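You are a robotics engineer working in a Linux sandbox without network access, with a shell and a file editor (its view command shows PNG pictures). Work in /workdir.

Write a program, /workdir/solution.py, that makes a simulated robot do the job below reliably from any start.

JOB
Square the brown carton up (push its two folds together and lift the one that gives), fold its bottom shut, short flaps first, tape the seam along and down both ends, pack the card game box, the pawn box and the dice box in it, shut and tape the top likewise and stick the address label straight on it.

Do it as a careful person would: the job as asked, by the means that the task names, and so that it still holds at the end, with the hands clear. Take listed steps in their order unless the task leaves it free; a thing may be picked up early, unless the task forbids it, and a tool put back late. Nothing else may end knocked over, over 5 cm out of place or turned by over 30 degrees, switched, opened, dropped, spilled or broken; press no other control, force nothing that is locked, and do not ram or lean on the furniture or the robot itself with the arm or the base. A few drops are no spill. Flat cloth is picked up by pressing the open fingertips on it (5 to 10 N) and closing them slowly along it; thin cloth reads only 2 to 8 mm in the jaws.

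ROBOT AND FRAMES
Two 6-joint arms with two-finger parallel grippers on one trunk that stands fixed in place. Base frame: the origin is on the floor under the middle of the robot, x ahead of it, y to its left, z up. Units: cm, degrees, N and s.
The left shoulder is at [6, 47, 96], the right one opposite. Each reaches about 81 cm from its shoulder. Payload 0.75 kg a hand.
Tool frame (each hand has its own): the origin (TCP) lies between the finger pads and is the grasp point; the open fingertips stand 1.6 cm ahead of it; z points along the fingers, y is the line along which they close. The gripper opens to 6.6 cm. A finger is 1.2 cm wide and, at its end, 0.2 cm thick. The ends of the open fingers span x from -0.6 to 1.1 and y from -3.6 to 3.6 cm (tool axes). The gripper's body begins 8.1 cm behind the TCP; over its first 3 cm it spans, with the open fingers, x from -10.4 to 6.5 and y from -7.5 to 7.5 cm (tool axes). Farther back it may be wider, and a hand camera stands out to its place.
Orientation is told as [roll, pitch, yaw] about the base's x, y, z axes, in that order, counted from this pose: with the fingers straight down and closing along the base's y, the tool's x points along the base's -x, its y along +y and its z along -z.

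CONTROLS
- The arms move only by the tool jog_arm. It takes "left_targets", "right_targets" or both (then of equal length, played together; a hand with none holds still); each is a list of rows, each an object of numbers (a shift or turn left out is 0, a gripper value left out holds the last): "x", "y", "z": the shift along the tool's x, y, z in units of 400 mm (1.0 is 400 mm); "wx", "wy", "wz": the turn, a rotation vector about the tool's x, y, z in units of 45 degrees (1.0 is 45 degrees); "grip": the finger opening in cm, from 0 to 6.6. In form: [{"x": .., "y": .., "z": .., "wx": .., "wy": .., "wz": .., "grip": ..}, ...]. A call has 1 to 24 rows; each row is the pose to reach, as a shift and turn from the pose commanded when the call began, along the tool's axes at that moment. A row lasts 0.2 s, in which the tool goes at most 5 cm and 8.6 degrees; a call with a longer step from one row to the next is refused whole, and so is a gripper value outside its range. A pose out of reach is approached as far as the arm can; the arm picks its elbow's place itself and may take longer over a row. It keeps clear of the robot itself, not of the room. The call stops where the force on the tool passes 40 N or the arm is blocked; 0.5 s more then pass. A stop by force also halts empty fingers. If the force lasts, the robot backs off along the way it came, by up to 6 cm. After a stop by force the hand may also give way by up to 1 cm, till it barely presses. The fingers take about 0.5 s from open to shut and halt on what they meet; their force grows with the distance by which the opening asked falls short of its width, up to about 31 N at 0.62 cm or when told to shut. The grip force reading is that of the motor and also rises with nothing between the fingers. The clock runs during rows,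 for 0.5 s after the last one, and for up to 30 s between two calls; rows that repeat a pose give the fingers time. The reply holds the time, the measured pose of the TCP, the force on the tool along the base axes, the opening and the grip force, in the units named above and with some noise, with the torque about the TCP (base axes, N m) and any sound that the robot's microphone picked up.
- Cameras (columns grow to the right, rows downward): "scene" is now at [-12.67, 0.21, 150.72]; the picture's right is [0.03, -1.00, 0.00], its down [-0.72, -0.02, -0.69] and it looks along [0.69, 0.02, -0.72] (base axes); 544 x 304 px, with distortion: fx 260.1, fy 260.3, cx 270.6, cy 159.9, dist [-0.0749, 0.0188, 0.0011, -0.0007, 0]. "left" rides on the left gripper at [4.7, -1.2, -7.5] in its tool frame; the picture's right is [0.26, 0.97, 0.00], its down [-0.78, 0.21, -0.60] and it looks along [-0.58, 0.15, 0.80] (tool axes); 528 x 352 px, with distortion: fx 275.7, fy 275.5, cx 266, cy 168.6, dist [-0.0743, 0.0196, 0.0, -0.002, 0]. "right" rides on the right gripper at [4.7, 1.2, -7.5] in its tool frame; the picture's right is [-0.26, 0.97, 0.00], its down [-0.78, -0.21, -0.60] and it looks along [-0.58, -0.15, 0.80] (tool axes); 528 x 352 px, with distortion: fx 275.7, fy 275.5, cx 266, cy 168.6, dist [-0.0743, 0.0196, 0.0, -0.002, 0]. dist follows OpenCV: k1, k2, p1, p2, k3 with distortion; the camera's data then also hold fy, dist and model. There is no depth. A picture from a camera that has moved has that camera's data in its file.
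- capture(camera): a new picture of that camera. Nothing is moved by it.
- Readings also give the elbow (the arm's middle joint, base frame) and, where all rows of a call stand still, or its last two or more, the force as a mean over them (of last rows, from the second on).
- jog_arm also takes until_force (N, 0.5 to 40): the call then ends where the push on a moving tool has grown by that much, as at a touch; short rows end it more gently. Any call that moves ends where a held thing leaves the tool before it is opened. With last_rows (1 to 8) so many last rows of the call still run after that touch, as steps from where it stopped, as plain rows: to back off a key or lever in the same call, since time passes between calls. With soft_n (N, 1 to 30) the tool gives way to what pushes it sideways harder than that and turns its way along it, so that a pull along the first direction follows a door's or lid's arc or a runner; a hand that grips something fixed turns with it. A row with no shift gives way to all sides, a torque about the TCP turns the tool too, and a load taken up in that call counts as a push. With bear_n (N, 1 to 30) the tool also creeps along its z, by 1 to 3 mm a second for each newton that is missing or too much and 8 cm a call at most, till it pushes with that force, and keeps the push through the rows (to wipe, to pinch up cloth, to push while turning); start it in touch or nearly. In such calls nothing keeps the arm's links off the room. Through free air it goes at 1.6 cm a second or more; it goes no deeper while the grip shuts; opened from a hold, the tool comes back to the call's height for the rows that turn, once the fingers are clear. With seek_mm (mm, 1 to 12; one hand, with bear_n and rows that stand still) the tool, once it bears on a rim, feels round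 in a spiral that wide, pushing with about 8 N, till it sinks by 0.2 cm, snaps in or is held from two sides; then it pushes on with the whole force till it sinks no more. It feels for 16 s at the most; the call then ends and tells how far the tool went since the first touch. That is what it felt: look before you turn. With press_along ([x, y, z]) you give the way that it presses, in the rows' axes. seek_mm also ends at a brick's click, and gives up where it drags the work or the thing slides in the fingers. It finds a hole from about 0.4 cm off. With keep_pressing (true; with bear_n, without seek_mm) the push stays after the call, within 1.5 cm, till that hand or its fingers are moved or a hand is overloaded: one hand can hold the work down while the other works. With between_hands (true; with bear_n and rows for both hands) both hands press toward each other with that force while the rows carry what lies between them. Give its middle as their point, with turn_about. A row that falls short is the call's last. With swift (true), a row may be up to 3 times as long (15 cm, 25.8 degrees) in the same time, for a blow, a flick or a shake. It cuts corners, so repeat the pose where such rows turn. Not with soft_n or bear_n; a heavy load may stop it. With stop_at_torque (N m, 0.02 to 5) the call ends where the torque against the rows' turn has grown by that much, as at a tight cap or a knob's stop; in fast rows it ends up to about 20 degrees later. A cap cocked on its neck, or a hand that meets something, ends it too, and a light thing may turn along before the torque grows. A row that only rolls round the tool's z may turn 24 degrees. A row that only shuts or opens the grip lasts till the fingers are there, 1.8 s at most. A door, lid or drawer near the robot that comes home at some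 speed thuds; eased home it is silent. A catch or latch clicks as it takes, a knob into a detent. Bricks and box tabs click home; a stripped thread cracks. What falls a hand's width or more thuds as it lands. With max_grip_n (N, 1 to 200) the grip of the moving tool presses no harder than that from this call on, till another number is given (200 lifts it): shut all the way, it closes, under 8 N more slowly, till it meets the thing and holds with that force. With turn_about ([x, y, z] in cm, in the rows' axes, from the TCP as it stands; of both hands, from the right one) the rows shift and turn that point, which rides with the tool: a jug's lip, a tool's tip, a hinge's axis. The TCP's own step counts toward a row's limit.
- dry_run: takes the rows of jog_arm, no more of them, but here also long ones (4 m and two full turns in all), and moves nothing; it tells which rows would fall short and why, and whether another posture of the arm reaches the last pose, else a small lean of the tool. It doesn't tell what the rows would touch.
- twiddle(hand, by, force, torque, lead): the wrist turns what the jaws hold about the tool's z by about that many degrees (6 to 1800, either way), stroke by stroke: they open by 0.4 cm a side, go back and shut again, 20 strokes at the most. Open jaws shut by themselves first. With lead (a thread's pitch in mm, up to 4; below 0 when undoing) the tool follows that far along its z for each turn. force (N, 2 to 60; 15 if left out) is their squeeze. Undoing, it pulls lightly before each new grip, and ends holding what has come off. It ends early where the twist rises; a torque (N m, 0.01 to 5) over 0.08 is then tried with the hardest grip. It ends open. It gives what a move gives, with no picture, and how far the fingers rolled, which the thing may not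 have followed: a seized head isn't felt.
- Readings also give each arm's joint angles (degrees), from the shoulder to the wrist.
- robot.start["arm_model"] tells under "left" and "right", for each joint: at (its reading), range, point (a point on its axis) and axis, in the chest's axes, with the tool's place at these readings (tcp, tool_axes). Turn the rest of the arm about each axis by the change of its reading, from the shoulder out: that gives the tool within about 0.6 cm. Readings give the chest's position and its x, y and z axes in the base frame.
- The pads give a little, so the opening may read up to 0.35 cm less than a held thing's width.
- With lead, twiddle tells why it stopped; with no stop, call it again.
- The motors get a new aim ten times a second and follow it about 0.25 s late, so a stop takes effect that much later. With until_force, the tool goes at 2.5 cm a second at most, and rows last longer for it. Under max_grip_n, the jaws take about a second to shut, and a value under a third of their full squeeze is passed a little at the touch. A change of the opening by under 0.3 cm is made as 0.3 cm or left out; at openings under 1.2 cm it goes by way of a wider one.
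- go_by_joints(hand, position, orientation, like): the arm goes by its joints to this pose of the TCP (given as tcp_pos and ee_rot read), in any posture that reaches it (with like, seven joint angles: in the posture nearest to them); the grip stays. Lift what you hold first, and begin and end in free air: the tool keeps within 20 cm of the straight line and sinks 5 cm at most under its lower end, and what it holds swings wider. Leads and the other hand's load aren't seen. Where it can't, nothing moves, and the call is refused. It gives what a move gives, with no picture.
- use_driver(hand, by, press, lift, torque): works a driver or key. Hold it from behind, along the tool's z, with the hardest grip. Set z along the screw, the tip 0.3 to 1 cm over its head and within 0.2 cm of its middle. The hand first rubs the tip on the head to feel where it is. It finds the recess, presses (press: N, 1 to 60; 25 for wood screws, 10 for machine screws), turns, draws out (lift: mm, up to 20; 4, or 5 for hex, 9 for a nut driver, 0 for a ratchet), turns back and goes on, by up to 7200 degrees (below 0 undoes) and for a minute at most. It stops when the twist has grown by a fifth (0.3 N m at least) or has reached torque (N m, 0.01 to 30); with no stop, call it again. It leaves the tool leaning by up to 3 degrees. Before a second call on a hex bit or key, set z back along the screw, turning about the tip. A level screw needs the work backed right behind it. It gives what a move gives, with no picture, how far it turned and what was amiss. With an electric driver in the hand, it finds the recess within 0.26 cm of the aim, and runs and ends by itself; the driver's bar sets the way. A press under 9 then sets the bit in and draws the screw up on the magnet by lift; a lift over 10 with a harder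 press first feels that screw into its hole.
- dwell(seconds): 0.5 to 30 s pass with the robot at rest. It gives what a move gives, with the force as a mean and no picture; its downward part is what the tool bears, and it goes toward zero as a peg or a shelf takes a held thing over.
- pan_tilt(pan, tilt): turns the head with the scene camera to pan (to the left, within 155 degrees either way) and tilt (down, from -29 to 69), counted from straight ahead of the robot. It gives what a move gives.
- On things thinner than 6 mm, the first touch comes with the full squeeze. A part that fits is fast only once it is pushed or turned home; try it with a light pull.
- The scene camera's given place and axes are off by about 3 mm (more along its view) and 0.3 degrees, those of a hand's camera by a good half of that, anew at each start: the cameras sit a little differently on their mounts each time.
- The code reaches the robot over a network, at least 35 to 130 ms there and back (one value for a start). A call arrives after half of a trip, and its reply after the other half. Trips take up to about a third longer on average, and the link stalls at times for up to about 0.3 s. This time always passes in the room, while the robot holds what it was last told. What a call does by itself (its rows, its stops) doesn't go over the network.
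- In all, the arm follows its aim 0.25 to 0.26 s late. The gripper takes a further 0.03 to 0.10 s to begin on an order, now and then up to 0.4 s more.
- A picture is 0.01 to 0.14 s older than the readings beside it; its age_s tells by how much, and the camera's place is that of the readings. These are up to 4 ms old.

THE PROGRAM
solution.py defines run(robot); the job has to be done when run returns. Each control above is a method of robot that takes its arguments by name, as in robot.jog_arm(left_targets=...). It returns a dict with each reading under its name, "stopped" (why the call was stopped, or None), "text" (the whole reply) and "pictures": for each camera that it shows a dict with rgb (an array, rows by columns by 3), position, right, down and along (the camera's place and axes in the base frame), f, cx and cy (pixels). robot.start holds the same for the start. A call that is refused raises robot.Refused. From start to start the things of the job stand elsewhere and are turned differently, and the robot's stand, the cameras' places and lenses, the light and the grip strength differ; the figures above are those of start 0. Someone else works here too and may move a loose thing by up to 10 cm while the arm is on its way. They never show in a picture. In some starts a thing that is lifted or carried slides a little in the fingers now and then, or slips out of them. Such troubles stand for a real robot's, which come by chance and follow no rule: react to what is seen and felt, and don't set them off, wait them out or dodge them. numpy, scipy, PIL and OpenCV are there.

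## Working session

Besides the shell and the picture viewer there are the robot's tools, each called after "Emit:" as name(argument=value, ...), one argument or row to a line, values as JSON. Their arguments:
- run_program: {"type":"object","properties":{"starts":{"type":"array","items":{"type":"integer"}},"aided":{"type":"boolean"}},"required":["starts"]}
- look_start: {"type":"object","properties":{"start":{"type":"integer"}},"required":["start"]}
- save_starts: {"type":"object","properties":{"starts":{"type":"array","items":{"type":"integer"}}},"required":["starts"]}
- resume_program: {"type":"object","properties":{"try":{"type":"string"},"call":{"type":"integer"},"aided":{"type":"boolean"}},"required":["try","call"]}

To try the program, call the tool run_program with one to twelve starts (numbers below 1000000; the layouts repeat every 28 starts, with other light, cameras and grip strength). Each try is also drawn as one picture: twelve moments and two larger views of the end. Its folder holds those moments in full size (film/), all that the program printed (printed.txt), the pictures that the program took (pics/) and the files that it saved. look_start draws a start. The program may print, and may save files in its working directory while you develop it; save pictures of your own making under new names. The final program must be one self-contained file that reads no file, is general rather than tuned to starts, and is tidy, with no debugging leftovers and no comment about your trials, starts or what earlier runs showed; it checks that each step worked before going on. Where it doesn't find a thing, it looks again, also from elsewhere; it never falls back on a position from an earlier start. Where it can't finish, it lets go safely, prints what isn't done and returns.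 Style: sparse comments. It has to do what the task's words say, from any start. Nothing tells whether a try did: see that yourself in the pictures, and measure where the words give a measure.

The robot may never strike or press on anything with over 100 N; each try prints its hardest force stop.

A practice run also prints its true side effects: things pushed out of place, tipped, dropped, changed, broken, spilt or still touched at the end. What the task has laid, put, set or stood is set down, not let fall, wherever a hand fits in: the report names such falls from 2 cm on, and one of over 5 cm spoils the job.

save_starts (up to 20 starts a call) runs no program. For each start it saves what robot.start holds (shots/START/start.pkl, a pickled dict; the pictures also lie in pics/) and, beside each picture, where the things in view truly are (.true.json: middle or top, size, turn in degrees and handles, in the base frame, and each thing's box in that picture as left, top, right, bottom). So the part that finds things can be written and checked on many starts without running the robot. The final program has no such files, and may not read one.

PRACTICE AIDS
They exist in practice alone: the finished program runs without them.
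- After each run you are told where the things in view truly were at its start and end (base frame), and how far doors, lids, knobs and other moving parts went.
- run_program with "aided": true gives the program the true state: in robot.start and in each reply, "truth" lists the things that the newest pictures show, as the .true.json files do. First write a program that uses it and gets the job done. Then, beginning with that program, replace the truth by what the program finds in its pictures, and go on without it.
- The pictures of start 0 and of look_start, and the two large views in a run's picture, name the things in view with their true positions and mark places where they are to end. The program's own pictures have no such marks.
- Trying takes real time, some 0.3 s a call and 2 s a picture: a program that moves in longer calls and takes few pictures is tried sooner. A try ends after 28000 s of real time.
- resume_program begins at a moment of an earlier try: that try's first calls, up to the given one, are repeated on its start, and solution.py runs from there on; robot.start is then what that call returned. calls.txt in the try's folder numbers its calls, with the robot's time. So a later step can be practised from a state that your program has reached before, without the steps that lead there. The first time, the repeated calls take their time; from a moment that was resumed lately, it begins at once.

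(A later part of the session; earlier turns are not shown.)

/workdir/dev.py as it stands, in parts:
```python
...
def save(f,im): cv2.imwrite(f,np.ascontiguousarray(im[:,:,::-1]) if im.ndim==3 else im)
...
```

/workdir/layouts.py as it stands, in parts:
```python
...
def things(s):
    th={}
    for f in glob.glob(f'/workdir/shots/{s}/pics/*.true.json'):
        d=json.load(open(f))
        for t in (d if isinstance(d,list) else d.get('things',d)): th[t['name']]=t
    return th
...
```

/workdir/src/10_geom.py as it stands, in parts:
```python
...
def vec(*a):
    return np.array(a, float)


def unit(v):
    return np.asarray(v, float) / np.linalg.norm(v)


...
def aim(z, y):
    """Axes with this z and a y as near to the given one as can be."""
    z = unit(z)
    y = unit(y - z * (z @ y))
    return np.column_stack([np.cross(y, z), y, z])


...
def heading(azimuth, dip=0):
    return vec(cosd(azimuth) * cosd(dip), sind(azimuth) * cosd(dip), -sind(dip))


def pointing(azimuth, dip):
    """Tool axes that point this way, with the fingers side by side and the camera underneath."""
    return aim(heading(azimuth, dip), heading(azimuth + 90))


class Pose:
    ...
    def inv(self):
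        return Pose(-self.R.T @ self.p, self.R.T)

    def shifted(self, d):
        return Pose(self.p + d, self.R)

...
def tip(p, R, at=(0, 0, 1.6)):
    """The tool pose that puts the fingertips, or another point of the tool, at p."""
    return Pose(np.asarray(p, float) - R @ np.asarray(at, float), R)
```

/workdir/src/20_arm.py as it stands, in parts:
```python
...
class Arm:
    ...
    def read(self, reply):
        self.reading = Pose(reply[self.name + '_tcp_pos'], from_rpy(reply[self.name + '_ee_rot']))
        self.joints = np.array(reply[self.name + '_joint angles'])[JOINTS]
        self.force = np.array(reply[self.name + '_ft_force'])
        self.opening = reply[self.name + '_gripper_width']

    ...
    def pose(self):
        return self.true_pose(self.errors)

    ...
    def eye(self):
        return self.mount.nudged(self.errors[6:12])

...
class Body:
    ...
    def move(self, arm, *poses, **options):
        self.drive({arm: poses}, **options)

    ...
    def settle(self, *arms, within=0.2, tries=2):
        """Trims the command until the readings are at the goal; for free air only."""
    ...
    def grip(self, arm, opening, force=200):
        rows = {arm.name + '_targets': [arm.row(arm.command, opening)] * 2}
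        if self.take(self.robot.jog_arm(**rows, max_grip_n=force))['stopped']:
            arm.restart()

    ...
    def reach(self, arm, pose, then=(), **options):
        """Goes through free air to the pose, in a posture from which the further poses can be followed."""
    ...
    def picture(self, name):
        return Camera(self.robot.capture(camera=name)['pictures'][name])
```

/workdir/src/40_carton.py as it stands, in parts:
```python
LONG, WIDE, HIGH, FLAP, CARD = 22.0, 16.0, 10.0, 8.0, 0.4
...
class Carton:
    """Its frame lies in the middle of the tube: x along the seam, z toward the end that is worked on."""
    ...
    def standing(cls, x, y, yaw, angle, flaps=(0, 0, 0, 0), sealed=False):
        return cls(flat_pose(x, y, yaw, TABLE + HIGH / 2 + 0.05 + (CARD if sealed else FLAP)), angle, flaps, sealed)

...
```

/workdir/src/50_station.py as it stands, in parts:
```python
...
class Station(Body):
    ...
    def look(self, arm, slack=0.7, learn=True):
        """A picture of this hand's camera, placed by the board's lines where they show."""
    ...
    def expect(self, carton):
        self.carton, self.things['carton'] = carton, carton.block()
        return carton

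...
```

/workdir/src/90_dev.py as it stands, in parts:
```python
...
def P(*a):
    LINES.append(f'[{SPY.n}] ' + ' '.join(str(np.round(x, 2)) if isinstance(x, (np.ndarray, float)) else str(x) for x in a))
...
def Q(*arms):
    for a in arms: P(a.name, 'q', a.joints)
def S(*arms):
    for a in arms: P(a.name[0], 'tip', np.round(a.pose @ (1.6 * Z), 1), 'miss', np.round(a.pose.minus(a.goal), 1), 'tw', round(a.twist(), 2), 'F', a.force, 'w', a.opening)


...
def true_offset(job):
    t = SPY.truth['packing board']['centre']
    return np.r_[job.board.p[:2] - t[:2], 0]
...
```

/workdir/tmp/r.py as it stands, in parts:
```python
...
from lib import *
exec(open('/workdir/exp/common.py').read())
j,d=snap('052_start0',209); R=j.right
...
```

```bash
cd /workdir && ./lg | cut -c1-170
```

```text
runs/060_start0
[375]   C [ 43.1 -17.3  81.2] yaw -61.0 th 87.6 [32. 34.  1.  0.]
[378]   C [ 43.1 -17.3  81.2] yaw -61.2 th 87.6 [69. 69.  0.  0.]
[381]   C [ 43.1 -17.4  81.2] yaw -61.3 th 87.6 [118. 104.   0.   0.]
[385]   C [ 43.1 -17.3  81.1] yaw -60.7 th 87.6 [60. 55.  0.  0.]
[391]   C [ 42.6 -16.7  81.2] yaw -60.6 th 87.6 [152.  55.   0.   0.]
[395]   C [ 42.5 -16.6  81.1] yaw -60.6 th 87.6 [93. 55.  0.  0.]
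[401]   C [ 42.8 -17.3  81.2] yaw -61.2 th 87.6 [ 92. 152.   0.   0.]
[405]   C [ 42.8 -17.1  81.2] yaw -61.3 th 87.6 [92. 93.  0.  0.]
[405]   T dice box centre=[42.1, -17.0, 82.8] yaw=31.0 tilt=0
[405]   t(old) card game box centre=[42.2, -17.2, 77.7] yaw=-150.0 tilt=0
[405]   t(old) pawn box centre=[42.2, -17.2, 80.3] yaw=-148.0 tilt=0
[414]   C [ 42.9 -17.1  81.3] yaw -30.2 th 87.6 [92. 93.  0.  1.]
[421]   C [ 43.1 -17.4  81.2] yaw -29.6 th 87.6 [92. 92. 32. 33.]
[425]   C [ 42.7 -17.3  81.1] yaw -29.1 th 87.6 [92. 92. 90. 90.]
[429]   C [ 42.8 -17.4  81.1] yaw -29.1 th 87.6 [92. 92. 90. 90.]
[441] [14.6 -0.2 -4.9] e95 f0.0 sk0 sl0.0 y0.0+0.0  
[442] [12.8 -0.4 -5. ] e95 f0.0 sk0 sl0.0 y0.0+0.0  
[445] [12.4 -0.4 -4.8] e95 f3.0 sk0 sl0.0 y0.0+0.0  
[446] [12.  -0.1 -4.6] e95 f4.5 sk0 sl0.0 y0.0+0.2 w2.2 rip
[447] [12.   0.3 -2.7] e95 f4.5 sk2 sl0.0 y0.0+0.3 w2.24 rip
[448] [12.2  0.1 -1.5] e95 f4.5 sk4 sl0.0 y0.0+0.1 w2.28 
[449] [13.7 -0.3 -1.7] e95 f0.0 sk0 sl0.0 y0.0+0.0  
[450] [13.7 -0.1  2.8] e90 f0.0 sk0 sl0.0 y0.0+0.0  
[451] [ 8.2 -0.3  2.2] e79 f0.0 sk0 sl0.0 y0.0+0.0  
[452] [ 8.2 -0.2  1.7] e79 f0.0 sk0 sl0.0 y0.0+0.0  
[454] [8.5 0.2 1.7] e79 f3.0 sk0 sl0.0 y0.0+0.0  rip
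[455] [ 8.3 -0.1  1.5] e79 f4.5 sk0 sl0.2 y0.0-0.1  
[456] [ 6.  -0.4  1.5] e77 f4.5 sk0 sl0.2 y0.0-0.1  rip
[457] [ 3.1 -0.1  1.5] e75 f4.5 sk0 sl0.2 y0.0+0.2  rip
[460] [0.1 0.1 1.5] e73 f4.5 sk0 sl0.2 y0.0+0.2  rip
[461] [-2.5 -0.   1.5] e71 f4.5 sk0 sl0.2 y0.0+0.2  rip
[462] [-5.4 -0.2  1.5] e69 f4.5 sk0 sl0.2 y0.0+0.2  rip
[463] [-8.7  0.   1.5] e67 f4.5 sk0 sl0.2 y0.0+0.3  rip
[464] [-9.3 -0.1  1.5] e66 f4.5 sk0 sl0.2 y0.0+0.3  rip
[465] [-9.9  0.1  2.6] e66 f0.0 sk0 sl0.1 y0.0+0.0  
[466] [-14.3   0.1   2.8] e26 f0.0 sk0 sl0.1 y0.0+0.0  
[467] [-13.7  -0.1  -1.2] e24 f0.0 sk0 sl0.1 y0.0+0.0  
[468] [-13.5  -0.1  -1.4] e24 f0.0 sk0 sl0.1 y0.0+0.0  
[470] [-12.6   0.   -1. ] e24 f3.0 sk0 sl0.1 y0.0+0.0  rip
[471] [-12.4  -0.   -0.9] e24 f4.5 sk0 sl0.2 y0.0-0.0  
[472] [-12.4  -0.1  -3. ] e24 f4.5 sk0 sl-0.0 y0.0-0.0 w2.2 rip
[473] [-12.5  -0.   -3.8] e24 f4.5 sk0 sl-0.2 y0.0+0.0 w2.2 rip
[474] [-14.   -0.2  -4. ] e24 f0.0 sk0 sl-0.3 y0.0+0.0 w2.2 
[475] [-16.8   0.   -2.2] e26 f0.0 sk0 sl-0.3 y0.0+0.0 w2.2 
[476] SOUND heard: snap
[476] [-18.2  -0.    3.8] e45 f0.0 sk0 sl-0.3 y0.0+0.0 w2.2 snap
[489]   C [ 39.  -15.1  86.5] yaw 0.0 z [ 0.87 -0.49  0.  ] th 87.6 [92. 92. 90. 90.]
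[489]   t(old) dice box centre=[41.9, -17.3, 82.8] yaw=63.0 tilt=0
[489]   T blue tape gun centre=[44.6, -48.5, 78.8] yaw=8.0 tilt=0
[489]   t(old) card game box centre=[42.2, -17.2, 77.7] yaw=-150.0 tilt=0
[489]   t(old) pawn box centre=[42.2, -17.2, 80.3] yaw=-148.0 tilt=0
[491] left q [ 43.8  17.2 102.7 -31.2  38.1  54. ]
[493] left q [  49.1   27.5  118.4 -117.5   37.9   53.3]
[498] left q [ 49.1  27.1 118.7  62.5 -38.8  53.2]
[500] real time 448.3
```

```bash
cd /workdir; ./see 2 1.4 4
```

```text
(no output)
```

View /workdir/tmp/m.png

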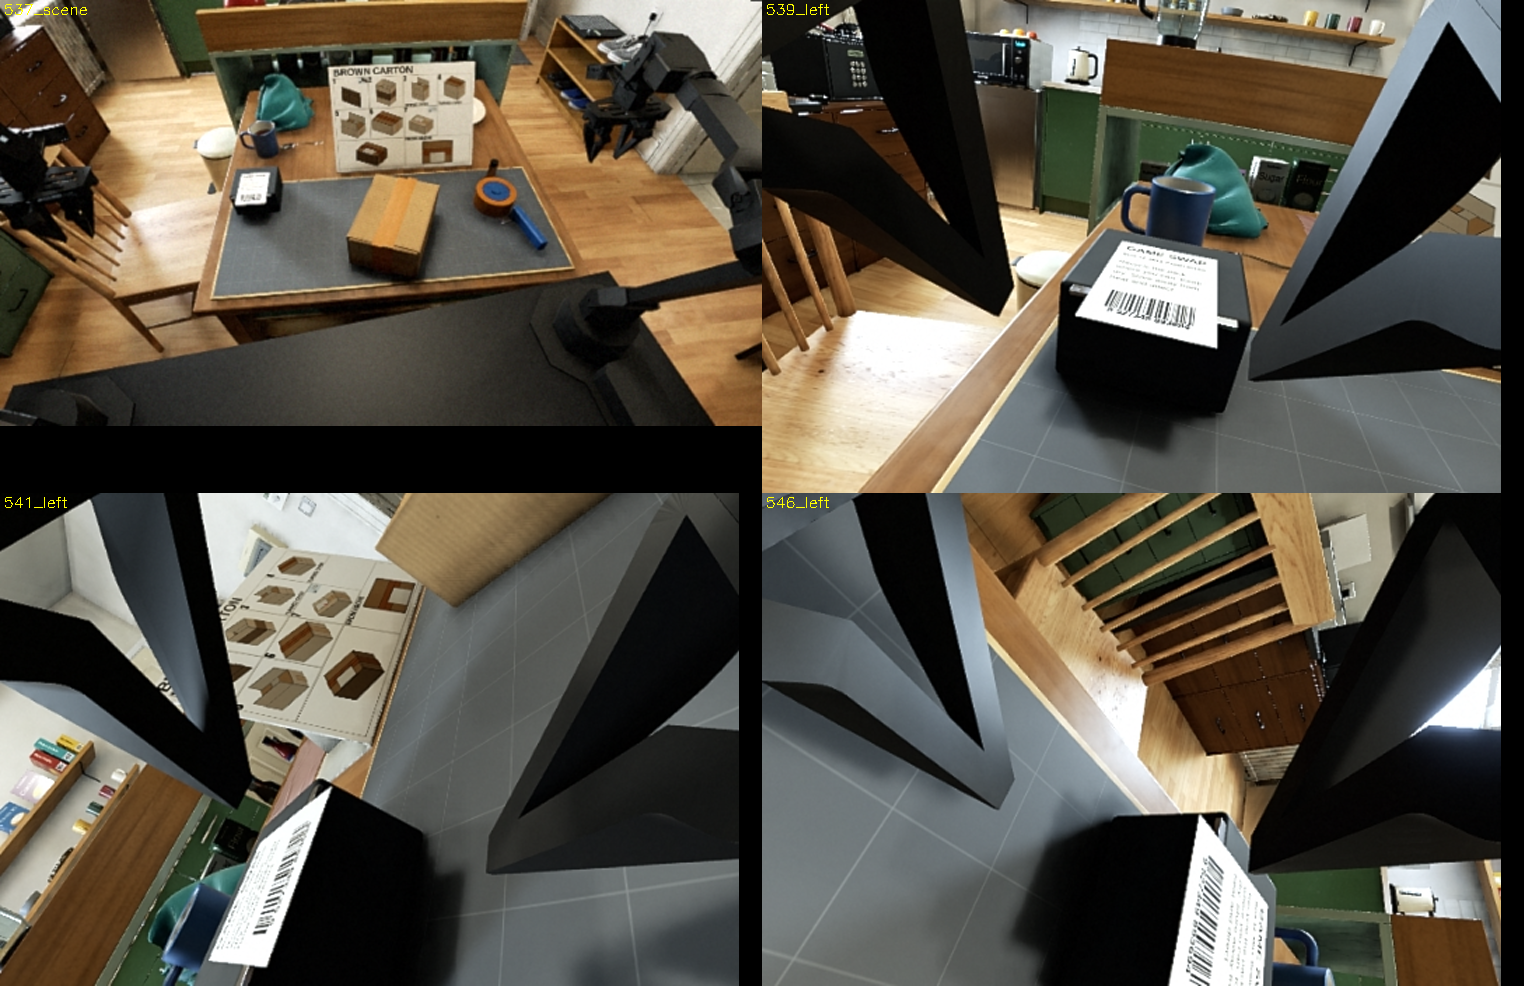

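```bash
cd /workdir && ls runs/060_start0 runs/060_start0/film; python3 -c "
from PIL import Image
im=Image.open('runs/060_start0/film.png'); print(im.size)
w,h=im.size
a=im.crop((0,int(h*0.55),w,h))
b=Image.open('runs/060_start0/pics/541_left.png').rotate(180).crop((160,30,310,190)).rotate(-90,expand=True).resize((640,600),Image.LANCZOS)
c=Image.open('runs/060_start0/pics/537_scene.png').crop((230,40,345,130)).resize((767,600),Image.LANCZOS)
o=Image.new('RGB',(max(w,1410),a.size[1]+600)); o.paste(a,(0,0)); o.paste(b,(0,a.size[1])); o.paste(c,(640,a.size[1])); o.save('tmp/m.png')"
```

```text
runs/060_start0:
calls.txt
dev.pkl
film
film.png
log.txt
pics
printed.txt
solution.py

runs/060_start0/film:
00_330s.png
01_367s.png
02_430s.png
03_479s.png
04_532s.png
05_566s.png
06_581s.png
07_623s.png
08_646s.png
09_659s.png
10_739s.png
11_790s.png
(1280, 1000)
```

View /workdir/tmp/m.png

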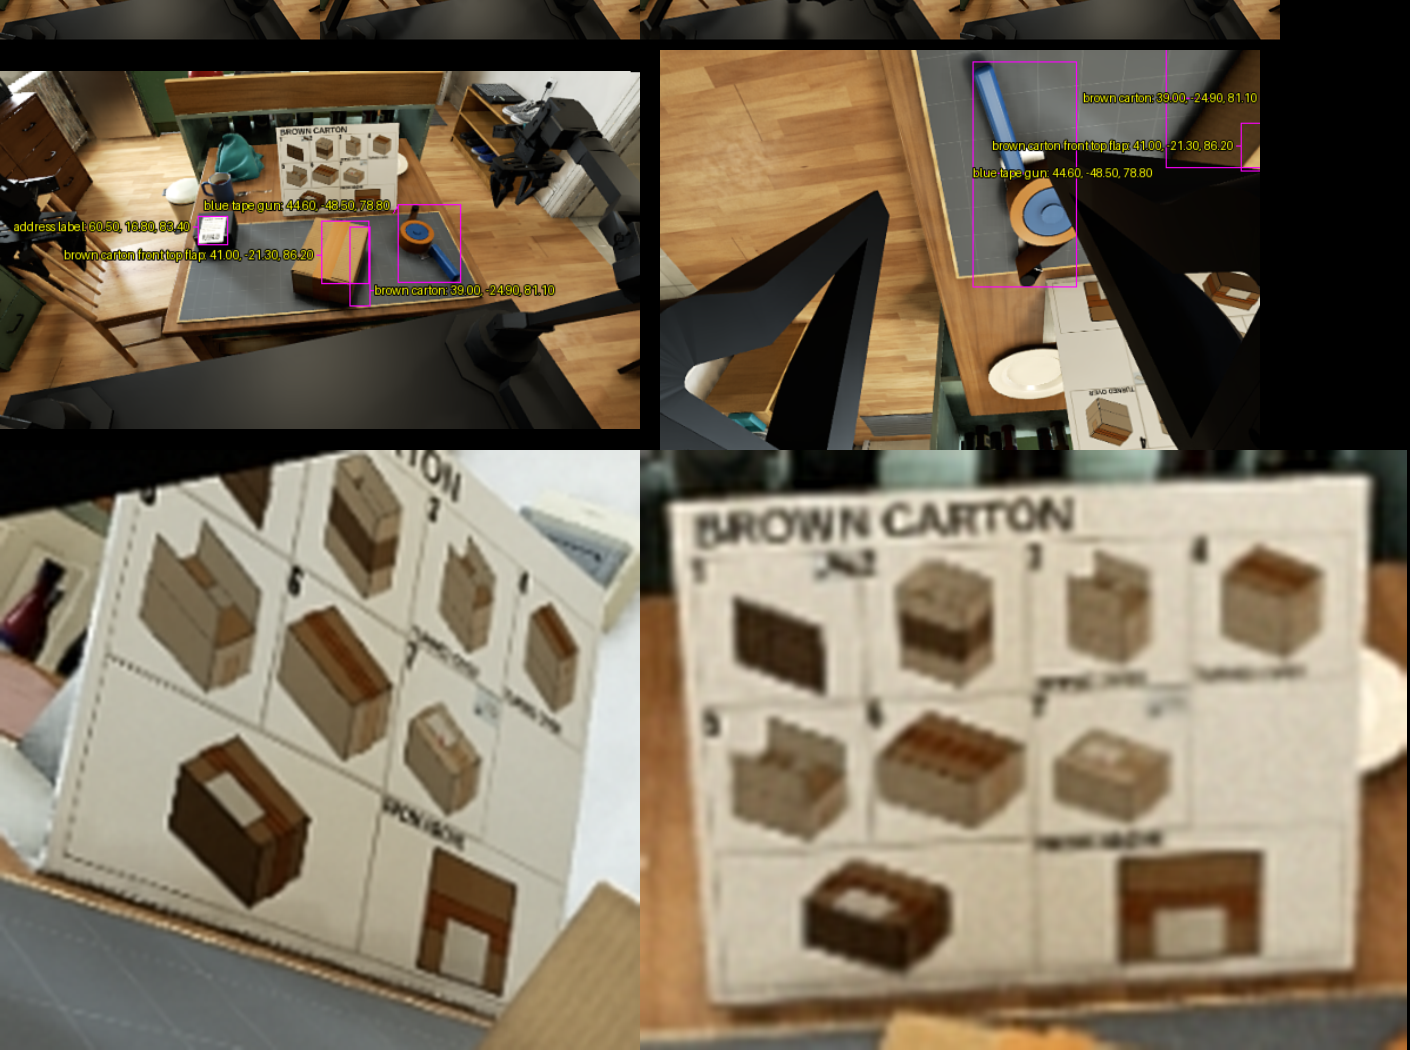

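```bash
cd /workdir && cat > exp/b.py <<'E'
def watch(arm, eye, target, up=-1):
    z = unit(np.asarray(target, float) - eye); cam = Pose(eye, aim(z, -up * Z))
    return cam @ arm.eye.inv()
def LT(j, cam='left'):
    j.picture(cam); t = SPY.fresh.get('address label')
    if t: P('  L', t['centre'], t.get('yaw'), t.get('tilt'), t.get('size'), 'in tool', j.left.pose.inv() @ (t['centre'] + true_offset(j)), [k for k in SPY.fresh if 'label' in k])
def experiment(j):
    L, R = j.arms
    j.expect(Carton.standing(43.2, -17.6, -29, 87.6, (92, 92, 90, 90), True))
    def hand(x, z, dip=25): return tip((x, 0, z), aim(heading(0, dip), -Z))
    j.reach(L, j.label @ hand(-10, 1), [j.label @ hand(-4.3, 0)], grip=3); j.look(L)
    j.move(L, j.label @ hand(-7, 0), speed=6); j.settle(L, within=0.12)
    j.move(L, j.label @ hand(-4.3, -0.1), speed=4); S(L); LT(j); P(SPY.fresh.get('address label'))
    j.grip(L, 0); S(L); LT(j)
    j.move(L, j.label @ hand(-4.3, 1.5), speed=3); S(L); LT(j)
    j.move(L, j.label @ hand(-4, 4), speed=3); S(L); LT(j)
    j.move(L, j.label @ hand(-3, 8), speed=3); S(L); LT(j)
    j.move(L, j.label @ hand(-3, 13), speed=5); S(L); LT(j); LT(j, 'scene')
    place = j.carton.rim @ Pose((0, 3.5, CARD))
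    del j.things['feeder']
    j.reach(L, place @ hand(-4.3, 13), [place @ hand(-4.3, 0.4)]); Q(L); LT(j)
    j.reach(R, watch(R, place @ vec(0, -24, 16), place @ vec(0, 0, 5)), grip=6.6); LT(j, 'right')
E
./mk exp/b.py 060_start0 489
```

```text
ok time 24
left [ 42.  21.  60.  53. -43. -12.] [ 72.  41. 116. 111. -30.  59.]
right [-12. -24. 110.   2.  50. -71.] [ 21. -11. 122.  24.  91. -22.]
```

Emit:
resume_program(
  try="060_start0",
  call=489,
  aided=true,
)

```text
start 0: the program ran to its end; ended at 795 s after 23 calls; force stops 0; side effects: swap label is still touched; picture: runs/061_start0/film.png
truly, at the start (base frame, cm): card game box middle [38.0, 9.3, 77.0], turned -94.0 degrees; brown carton inside top [42.0, -8.8, 84.2], turned -97.0 degrees; pawn box middle [53.7, 5.5, 77.4], turned -16.0 degrees; dice box middle [33.9, 17.3, 76.9], turned -115.0 degrees; address label middle [60.5, 16.8, 83.4], turned -97.0 degrees; brown carton front bottom flap middle [37.4, -8.3, 76.1], turned to 0.0 degrees (shut 90.0, open 0.0); brown carton left bottom flap middle [38.1, -5.3, 76.7], turned to 0.0 degrees (shut 90.0, open 0.0); brown carton back bottom flap middle [35.6, -24.2, 77.0], turned to 0.0 degrees (shut 90.0, open 0.0); brown carton left wall middle [46.8, -6.3, 76.7], turned to 2.0 degrees (shut 90.0, open 0.0); brown carton back wall middle [44.6, -25.2, 77.0], turned to 178.0 degrees (shut 90.0, open 0.0); packing board middle [47.5, -17.5, 75.4], turned -97.0 degrees; label feeder middle [63.1, 16.5, 79.6], turned -97.0 degrees; brown carton left top flap middle [55.5, -7.3, 76.7], turned to 0.0 degrees (shut 90.0, open 0.0); brown carton front top flap middle [55.5, -10.4, 76.1], turned to 0.0 degrees (shut 90.0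, open 0.0); brown carton back top flap middle [53.7, -26.2, 77.0], turned to 0.0 degrees (shut 90.0, open 0.0)
truly, at the end (base frame, cm): brown carton middle [39.0, -24.9, 81.1], turned 151.0 degrees; address label middle [43.3, -14.4, 97.0], turned -118.0 degrees; brown carton front top flap middle [41.0, -21.3, 86.2], turned to 90.3 degrees (shut 90.0, open 0.0); brown carton right top flap middle [36.6, -14.0, 85.7], turned to 92.0 degrees (shut 90.0, open 0.0); brown carton back top flap middle [44.5, -13.8, 86.2], turned to 90.2 degrees (shut 90.0, open 0.0); brown carton left top flap middle [48.9, -21.2, 85.7], turned to 92.1 degrees (shut 90.0, open 0.0); brown carton right wall middle [33.0, -12.1, 81.1], turned to 87.6 degrees (shut 90.0, open 0.0); brown carton back wall middle [46.4, -10.3, 81.1], turned to 92.4 degrees (shut 90.0, open 0.0); brown carton left wall middle [52.5, -23.0, 81.1], turned to 87.6 degrees (shut 90.0, open 0.0); packing board middle [47.5, -17.5, 75.4], turned -97.0 degrees; blue tape gun middle [44.6, -48.5, 78.8], turned 8.0 degrees; carton leaflet middle [77.8, -28.3, 88.3], turned -97.0 degrees; label feeder middle [63.1, 16.5, 79.6], turned -97.0 degrees
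truly, parts that move: brown carton front bottom flap turns from 90 (shut) to 0 (open) degrees: 0 at the start, 0 to 0 on the way, 0 at the end; brown carton left bottom flap turns from 90 (shut) to 0 (open) degrees: 0 at the start, 0 to 90 on the way, 89.7 at the end; brown carton back bottom flap turns from 90 (shut) to 0 (open) degrees: 0 at the start, 0 to 90.3 on the way, 90 at the end; brown carton left wall turns from 90 (shut) to 0 (open) degrees: 2 at the start, 2 to 87.6 on the way, 87.6 at the end; brown carton back wall turns from 90 (shut) to 0 (open) degrees: 178 at the start, 92.4 to 178 on the way, 92.4 at the end; brown carton left top flap turns from 90 (shut) to 0 (open) degrees: 0 at the start, 0 to 151.7 on the way, 92.1 at the end; brown carton front top flap turns from 90 (shut) to 0 (open) degrees: 0 at the start, -4.2 to 90.4 on the way, 90.3 at the end; brown carton back top flap turns from 90 (shut) to 0 (open) degrees: 0 at the start, 0 to 90.3 on the way, 90.2 at the end
```

```bash
cd /workdir && ./lg | cut -c1-270; ./see 3 1 10
```

```text
runs/061_start0
[496] l tip [56.3 17.5 82.9] miss [ 0.   0.4 -0.  -0.3  0.1 -0.4] tw -0.13 F [-3.3  2.9  1.8] w 3.05
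[497]   L [60.5, 16.8, 83.4] -97.0 0 [7.6, 11.4, 0.0] in tool [ 0.02 -2.41  5.58] ['address label', 'label feeder']
[497] {'name': 'address label', 'centre': [60.5, 16.8, 83.4], 'size': [7.6, 11.4, 0.0], 'yaw': -97.0, 'tilt': 0, 'foot_top_z': [83.3, 83.5]}
[498] l tip [56.6 17.4 83.7] miss [-0.3 -0.6  0.2 -0.1 -0.1  0.3] tw -0.15 F [-11.5   6.5  11.8] w 0.27
[499]   L [60.6, 16.7, 83.7] -96.0 0 [7.6, 11.4, 0.0] in tool [ 0.   -1.88  5.63] ['address label', 'label feeder']
[500] l tip [56.6 17.4 84.9] miss [-0.3 -0.1  0.1  0.  -0.  -0. ] tw -0.13 F [ 4.3 -3.4 -4.1] w 0.01
[501]   L [60.5, 16.8, 84.4] -96.0 6 [7.6, 11.4, 0.0] in tool [-0.04 -1.35  5.69] ['address label', 'label feeder']
[502] l tip [56.9 17.4 87.2] miss [ 0.   0.5 -0.2  0.  -0.1 -0.2] tw 0.01 F [-0.6  0.2 -3.8] w 0.01
[503]   L [60.6, 16.8, 85.6] -97.0 24 [7.6, 11.4, 0.0] in tool [-0.1  -0.28  5.97] ['address label', 'label feeder']
[504] l tip [57.9 17.3 91.3] miss [-0.   0.5 -0.2  0.  -0.  -0.1] tw 0.07 F [ 0.5 -0.3 -4. ] w 0.01
[505]   L [61.0, 16.8, 88.6] -96.0 39 [7.6, 11.4, 0.0] in tool [-0.11  0.94  5.9 ] ['address label', 'label feeder']
[506] l tip [57.9 17.3 96.4] miss [-0.4  0.4 -0.  -0.   0.  -0. ] tw 0.02 F [ 0.1 -0.4 -3.1] w 0.01
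[507]   L [60.9, 16.8, 93.6] -96.0 40 [7.6, 11.4, 0.0] in tool [-0.07  1.01  5.89] ['address label', 'label feeder']
[508]   L [60.9, 16.8, 93.6] -96.0 40 [7.6, 11.4, 0.0] in tool [-0.07  1.01  5.89] ['address label', 'label feeder']
[509] left q [ 72.3  40.5  61.6 111.1 -41.9 -10.9]
[510]   L [43.3, -14.3, 96.9] -119.0 39 [7.6, 11.4, 0.0] in tool [-0.24  0.92  5.94] ['address label', 'label feeder']
[512]   L [43.3, -14.4, 97.0] -118.0 39 [7.6, 11.4, 0.0] in tool [-0.17  0.91  5.91] ['address label', 'label feeder']
[512] real time 38.97
```

View /workdir/tmp/m.png

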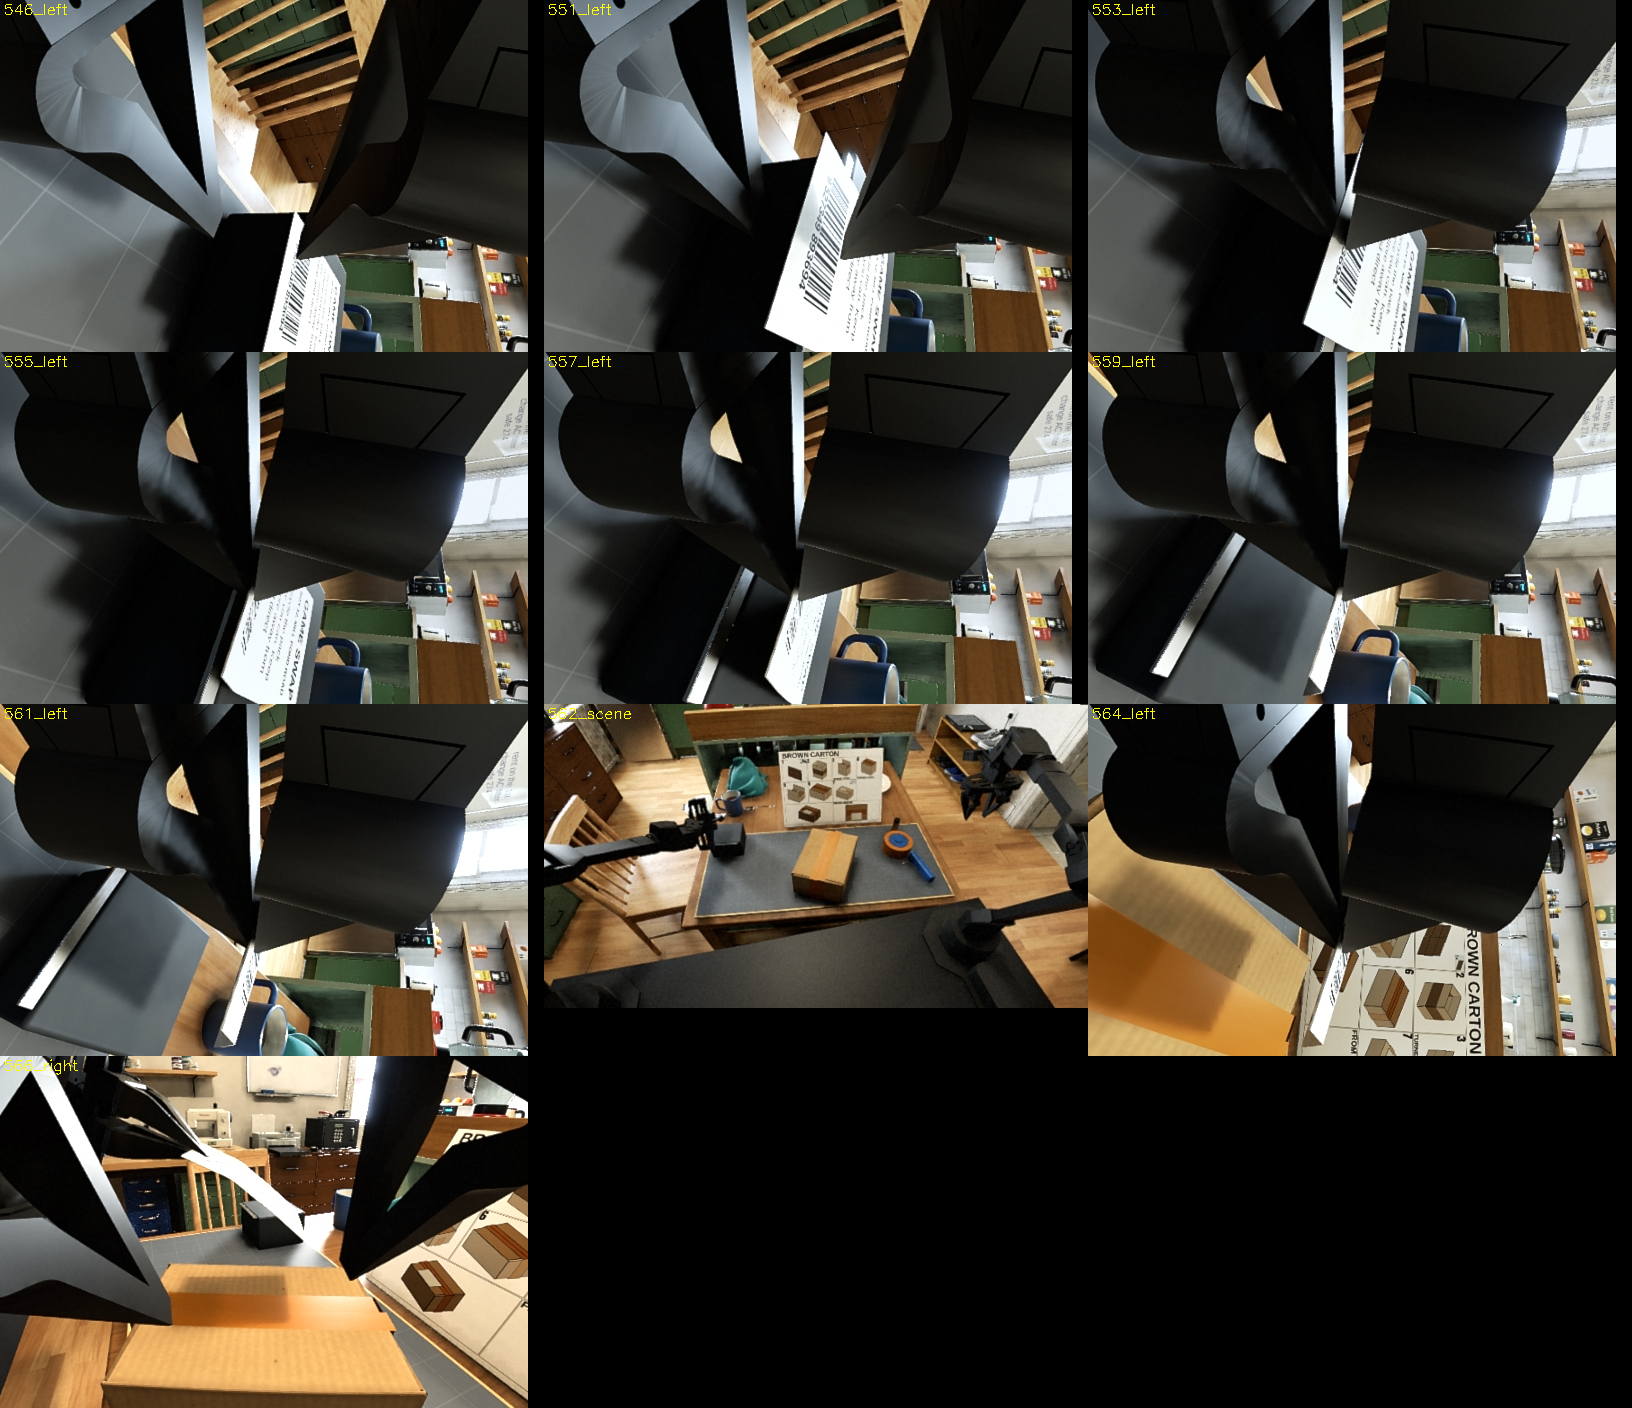

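```bash
cd /workdir && python3 - <<'E'
s=open('exp/b.py').read()
s=s[:s.index('def experiment')]
open('exp/common.py','w').write(s)
open('exp/b.py','w').write('''
def experiment(j):
    L, R = j.arms
    def hand(x, z, dip=25): return tip((x, 0, z), aim(heading(0, dip), -Z))
    place = j.carton.rim @ Pose((0, 3.5, CARD)); P(place.p - true_offset(j), place.yaw)
    for x, z in ((-2.1, 8), (-2.1, 6.4), (-3.3, 4), (-4.1, 1.8), (-4.3, 0.6)):
        j.move(L, place @ hand(x, z), speed=4)
        if z == 8: j.settle(L, within=0.12)
        else: S(L); LT(j, 'right')
    def dab(x, z): return place @ tip((x, 0, z), pointing(0, 90))
    j.reach(R, dab(4, 6), [dab(4, 0), dab(-5, 0)], grip=4)
    for x in (4.5, 2):
        j.move(R, dab(x, 1), speed=6); j.move(R, dab(x, 0), speed=3, push={R: -7 * Z}); S(R); LT(j, 'right')
        if x > 3: j.move(R, dab(x, 1), speed=6)
    j.move(L, L.goal.shifted(0.5 * Z), grip=1.5); S(L); LT(j, 'left')
    j.move(L, place @ hand(-8, 1.5), speed=3); S(L); LT(j, 'left')
    j.move(L, place @ hand(-15, 6), speed=8, grip=6.6); S(L); LT(j, 'left')
    j.move(R, dab(2, 3), speed=6); LT(j, 'left')
''')
E
./mk exp/b.py 061_start0 512
```

```text
ok time 30
left [ 70.  30.  57.  87. -45. -10.] [ 81.  50.  92. 110. -37.  23.]
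right [ 23.  -9.  58.  -3.  49. -59.] [ 38.  39. 119.  20.  87.  64.]
```

Emit:
resume_program(
  try="061_start0",
  call=512,
  aided=true,
)

```text
start 0: the program ran to its end; ended at 819 s after 27 calls; force stops 0; side effects: none; picture: runs/062_start0/film.png
truly, at the start (base frame, cm): card game box middle [38.0, 9.3, 77.0], turned -94.0 degrees; brown carton inside top [42.0, -8.8, 84.2], turned -97.0 degrees; pawn box middle [53.7, 5.5, 77.4], turned -16.0 degrees; dice box middle [33.9, 17.3, 76.9], turned -115.0 degrees; address label middle [60.5, 16.8, 83.4], turned -97.0 degrees; brown carton front bottom flap middle [37.4, -8.3, 76.1], turned to 0.0 degrees (shut 90.0, open 0.0); brown carton left bottom flap middle [38.1, -5.3, 76.7], turned to 0.0 degrees (shut 90.0, open 0.0); brown carton back bottom flap middle [35.6, -24.2, 77.0], turned to 0.0 degrees (shut 90.0, open 0.0); brown carton left wall middle [46.8, -6.3, 76.7], turned to 2.0 degrees (shut 90.0, open 0.0); brown carton back wall middle [44.6, -25.2, 77.0], turned to 178.0 degrees (shut 90.0, open 0.0); packing board middle [47.5, -17.5, 75.4], turned -97.0 degrees; label feeder middle [63.1, 16.5, 79.6], turned -97.0 degrees; brown carton left top flap middle [55.5, -7.3, 76.7], turned to 0.0 degrees (shut 90.0, open 0.0); brown carton front top flap middle [55.5, -10.4, 76.1], turned to 0.0 degrees (shut 90.0, open 0.0); brown carton back top flap middle [53.7, -26.2, 77.0], turned to 0.0 degrees (shut 90.0, open 0.0)
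truly, at the end (base frame, cm): brown carton middle [38.9, -24.8, 81.1], turned 150.0 degrees; address label middle [44.6, -14.6, 86.4], turned -118.0 degrees; brown carton back top flap middle [44.5, -13.8, 86.2], turned to 90.3 degrees (shut 90.0, open 0.0); brown carton left top flap middle [48.8, -21.1, 85.7], turned to 92.0 degrees (shut 90.0, open 0.0); brown carton front top flap middle [41.0, -21.2, 86.2], turned to 90.3 degrees (shut 90.0, open 0.0); brown carton right top flap middle [36.6, -13.8, 85.7], turned to 91.9 degrees (shut 90.0, open 0.0); brown carton back wall middle [46.5, -10.2, 81.1], turned to 92.4 degrees (shut 90.0, open 0.0); brown carton right wall middle [33.0, -12.0, 81.1], turned to 87.6 degrees (shut 90.0, open 0.0); brown carton left wall middle [52.4, -23.0, 81.1], turned to 87.6 degrees (shut 90.0, open 0.0); packing board middle [47.5, -17.5, 75.4], turned -97.0 degrees; carton leaflet middle [77.8, -28.3, 88.3], turned -97.0 degrees; blue tape gun middle [44.6, -48.5, 78.8], turned 8.0 degrees; label feeder middle [63.1, 16.5, 79.6], turned -97.0 degrees
truly, parts that move: brown carton front bottom flap turns from 90 (shut) to 0 (open) degrees: 0 at the start, 0 to 90 on the way, 90 at the end; brown carton left bottom flap turns from 90 (shut) to 0 (open) degrees: 0 at the start, 0 to 0 on the way, 0 at the end; brown carton back bottom flap turns from 90 (shut) to 0 (open) degrees: 0 at the start, 0 to 0 on the way, 0 at the end; brown carton left wall turns from 90 (shut) to 0 (open) degrees: 2 at the start, 2 to 87.6 on the way, 87.6 at the end; brown carton back wall turns from 90 (shut) to 0 (open) degrees: 178 at the start, 92.4 to 178 on the way, 92.4 at the end; brown carton left top flap turns from 90 (shut) to 0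 (open) degrees: 0 at the start, 0 to 92.1 on the way, 92 at the end; brown carton front top flap turns from 90 (shut) to 0 (open) degrees: 0 at the start, 0 to 90.3 on the way, 90.3 at the end; brown carton back top flap turns from 90 (shut) to 0 (open) degrees: 0 at the start, 0 to 90.3 on the way, 90.3 at the end
```

```bash
cd /workdir && ./lg | cut -c1-120; ./see 3 1 9
```

```text
runs/062_start0
[512] [ 44.51 -14.69  86.75] -29.0
[516] l tip [ 43.2 -13.4  92.7] miss [ 0.4  0.4 -0.1  0.2  0.1 -0.4] tw 0.1 F [-0.1 -2.1  1.1] w 0.01
[517]   L [46.0, -15.1, 90.0] -118.0 39 [7.6, 11.4, 0.0] in tool [-0.2   0.93  5.93] ['address label', 'label feeder']
[518] l tip [ 42.  -13.   90.5] miss [-0.1  0.2  0.1  0.  -0.  -0.3] tw 0.01 F [ 0.6 -2.7  0.4] w 0.01
[519]   L [45.3, -15.0, 88.8] -118.0 26 [7.6, 11.4, 0.0] in tool [-0.12 -0.21  6.03] ['address label', 'label feeder']
[520] l tip [ 41.2 -12.5  88.1] miss [ 0.   0.3 -0.2 -0.1  0.  -0.5] tw -0.08 F [-0.1 -1.   1.1] w 0.01
[521]   L [44.7, -14.7, 87.6] -118.0 8 [7.6, 11.4, 0.0] in tool [-0.14 -1.44  5.77] ['address label', 'label feeder']
[522] l tip [ 41.2 -12.6  87.3] miss [-0.3  0.2 -0.2  0.  -0.1 -0. ] tw 0.01 F [-1.1  2.4  3.5] w 0.01
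[523]   L [44.7, -14.8, 87.2] -118.0 0 [7.6, 11.4, 0.0] in tool [-0.08 -1.76  5.69] ['address label', 'label feeder']
[526] r tip [ 48.7 -16.8  86.4] miss [-0.4  0.5  1.1 -0.1 -0.1 -0.4] tw -0.01 F [-0.2 -0.5 14. ] w 3.92
[527]   L [44.7, -14.8, 87.2] -118.0 0 [7.6, 11.4, 0.0] in tool [-0.08 -1.77  5.66] ['address label', 'label feeder']
[530] r tip [ 46.4 -15.4  86.4] miss [-0.5  0.5  0.6 -0.2  0.2 -0.4] tw -0.05 F [-0.6 -1.1 13.8] w 3.91
[531]   L [44.7, -14.8, 87.2] -118.0 0 [7.6, 11.4, 0.0] in tool [-0.07 -1.78  5.66] ['address label', 'label feeder']
[532] l tip [ 41.1 -12.4  87.1] miss [ 0.6  0.5  0.  -0.   0.1 -0.7] tw 0.06 F [ 1.3 -3.2 -3.4] w 1.5
[533]   L [44.6, -14.6, 86.7] -118.0 0 [7.6, 11.4, 0.0] in tool [-0.07 -1.5   5.74] ['address label', 'label feeder']
[534] l tip [ 37.9 -10.8  88.1] miss [ 0.1  0.2  0.1  0.  -0.1 -0.1] tw 0.11 F [ 2.7 -6.5 -2.7] w 1.51
[535]   L [44.6, -14.6, 86.4] -118.0 0 [7.6, 11.4, 0.0] in tool [-0.18 -1.83  9.55] ['address label', 'label feeder']
[536] l tip [31.7 -7.2 92.6] miss [-0.1  0.3 -0.1 -0.   0.  -0.1] tw -0.0 F [ 1.9 -6.6 -2.6] w 6.57
[537]   L [44.6, -14.6, 86.4] -118.0 0 [7.6, 11.4, 0.0] in tool [-0.19 -0.81 17.89] ['address label', 'label feeder']
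[539]   L [44.6, -14.6, 86.4] -118.0 0 [7.6, 11.4, 0.0] in tool [-0.14 -0.88 17.9 ] ['address label', 'label feeder']
[539] real time 65.35
```

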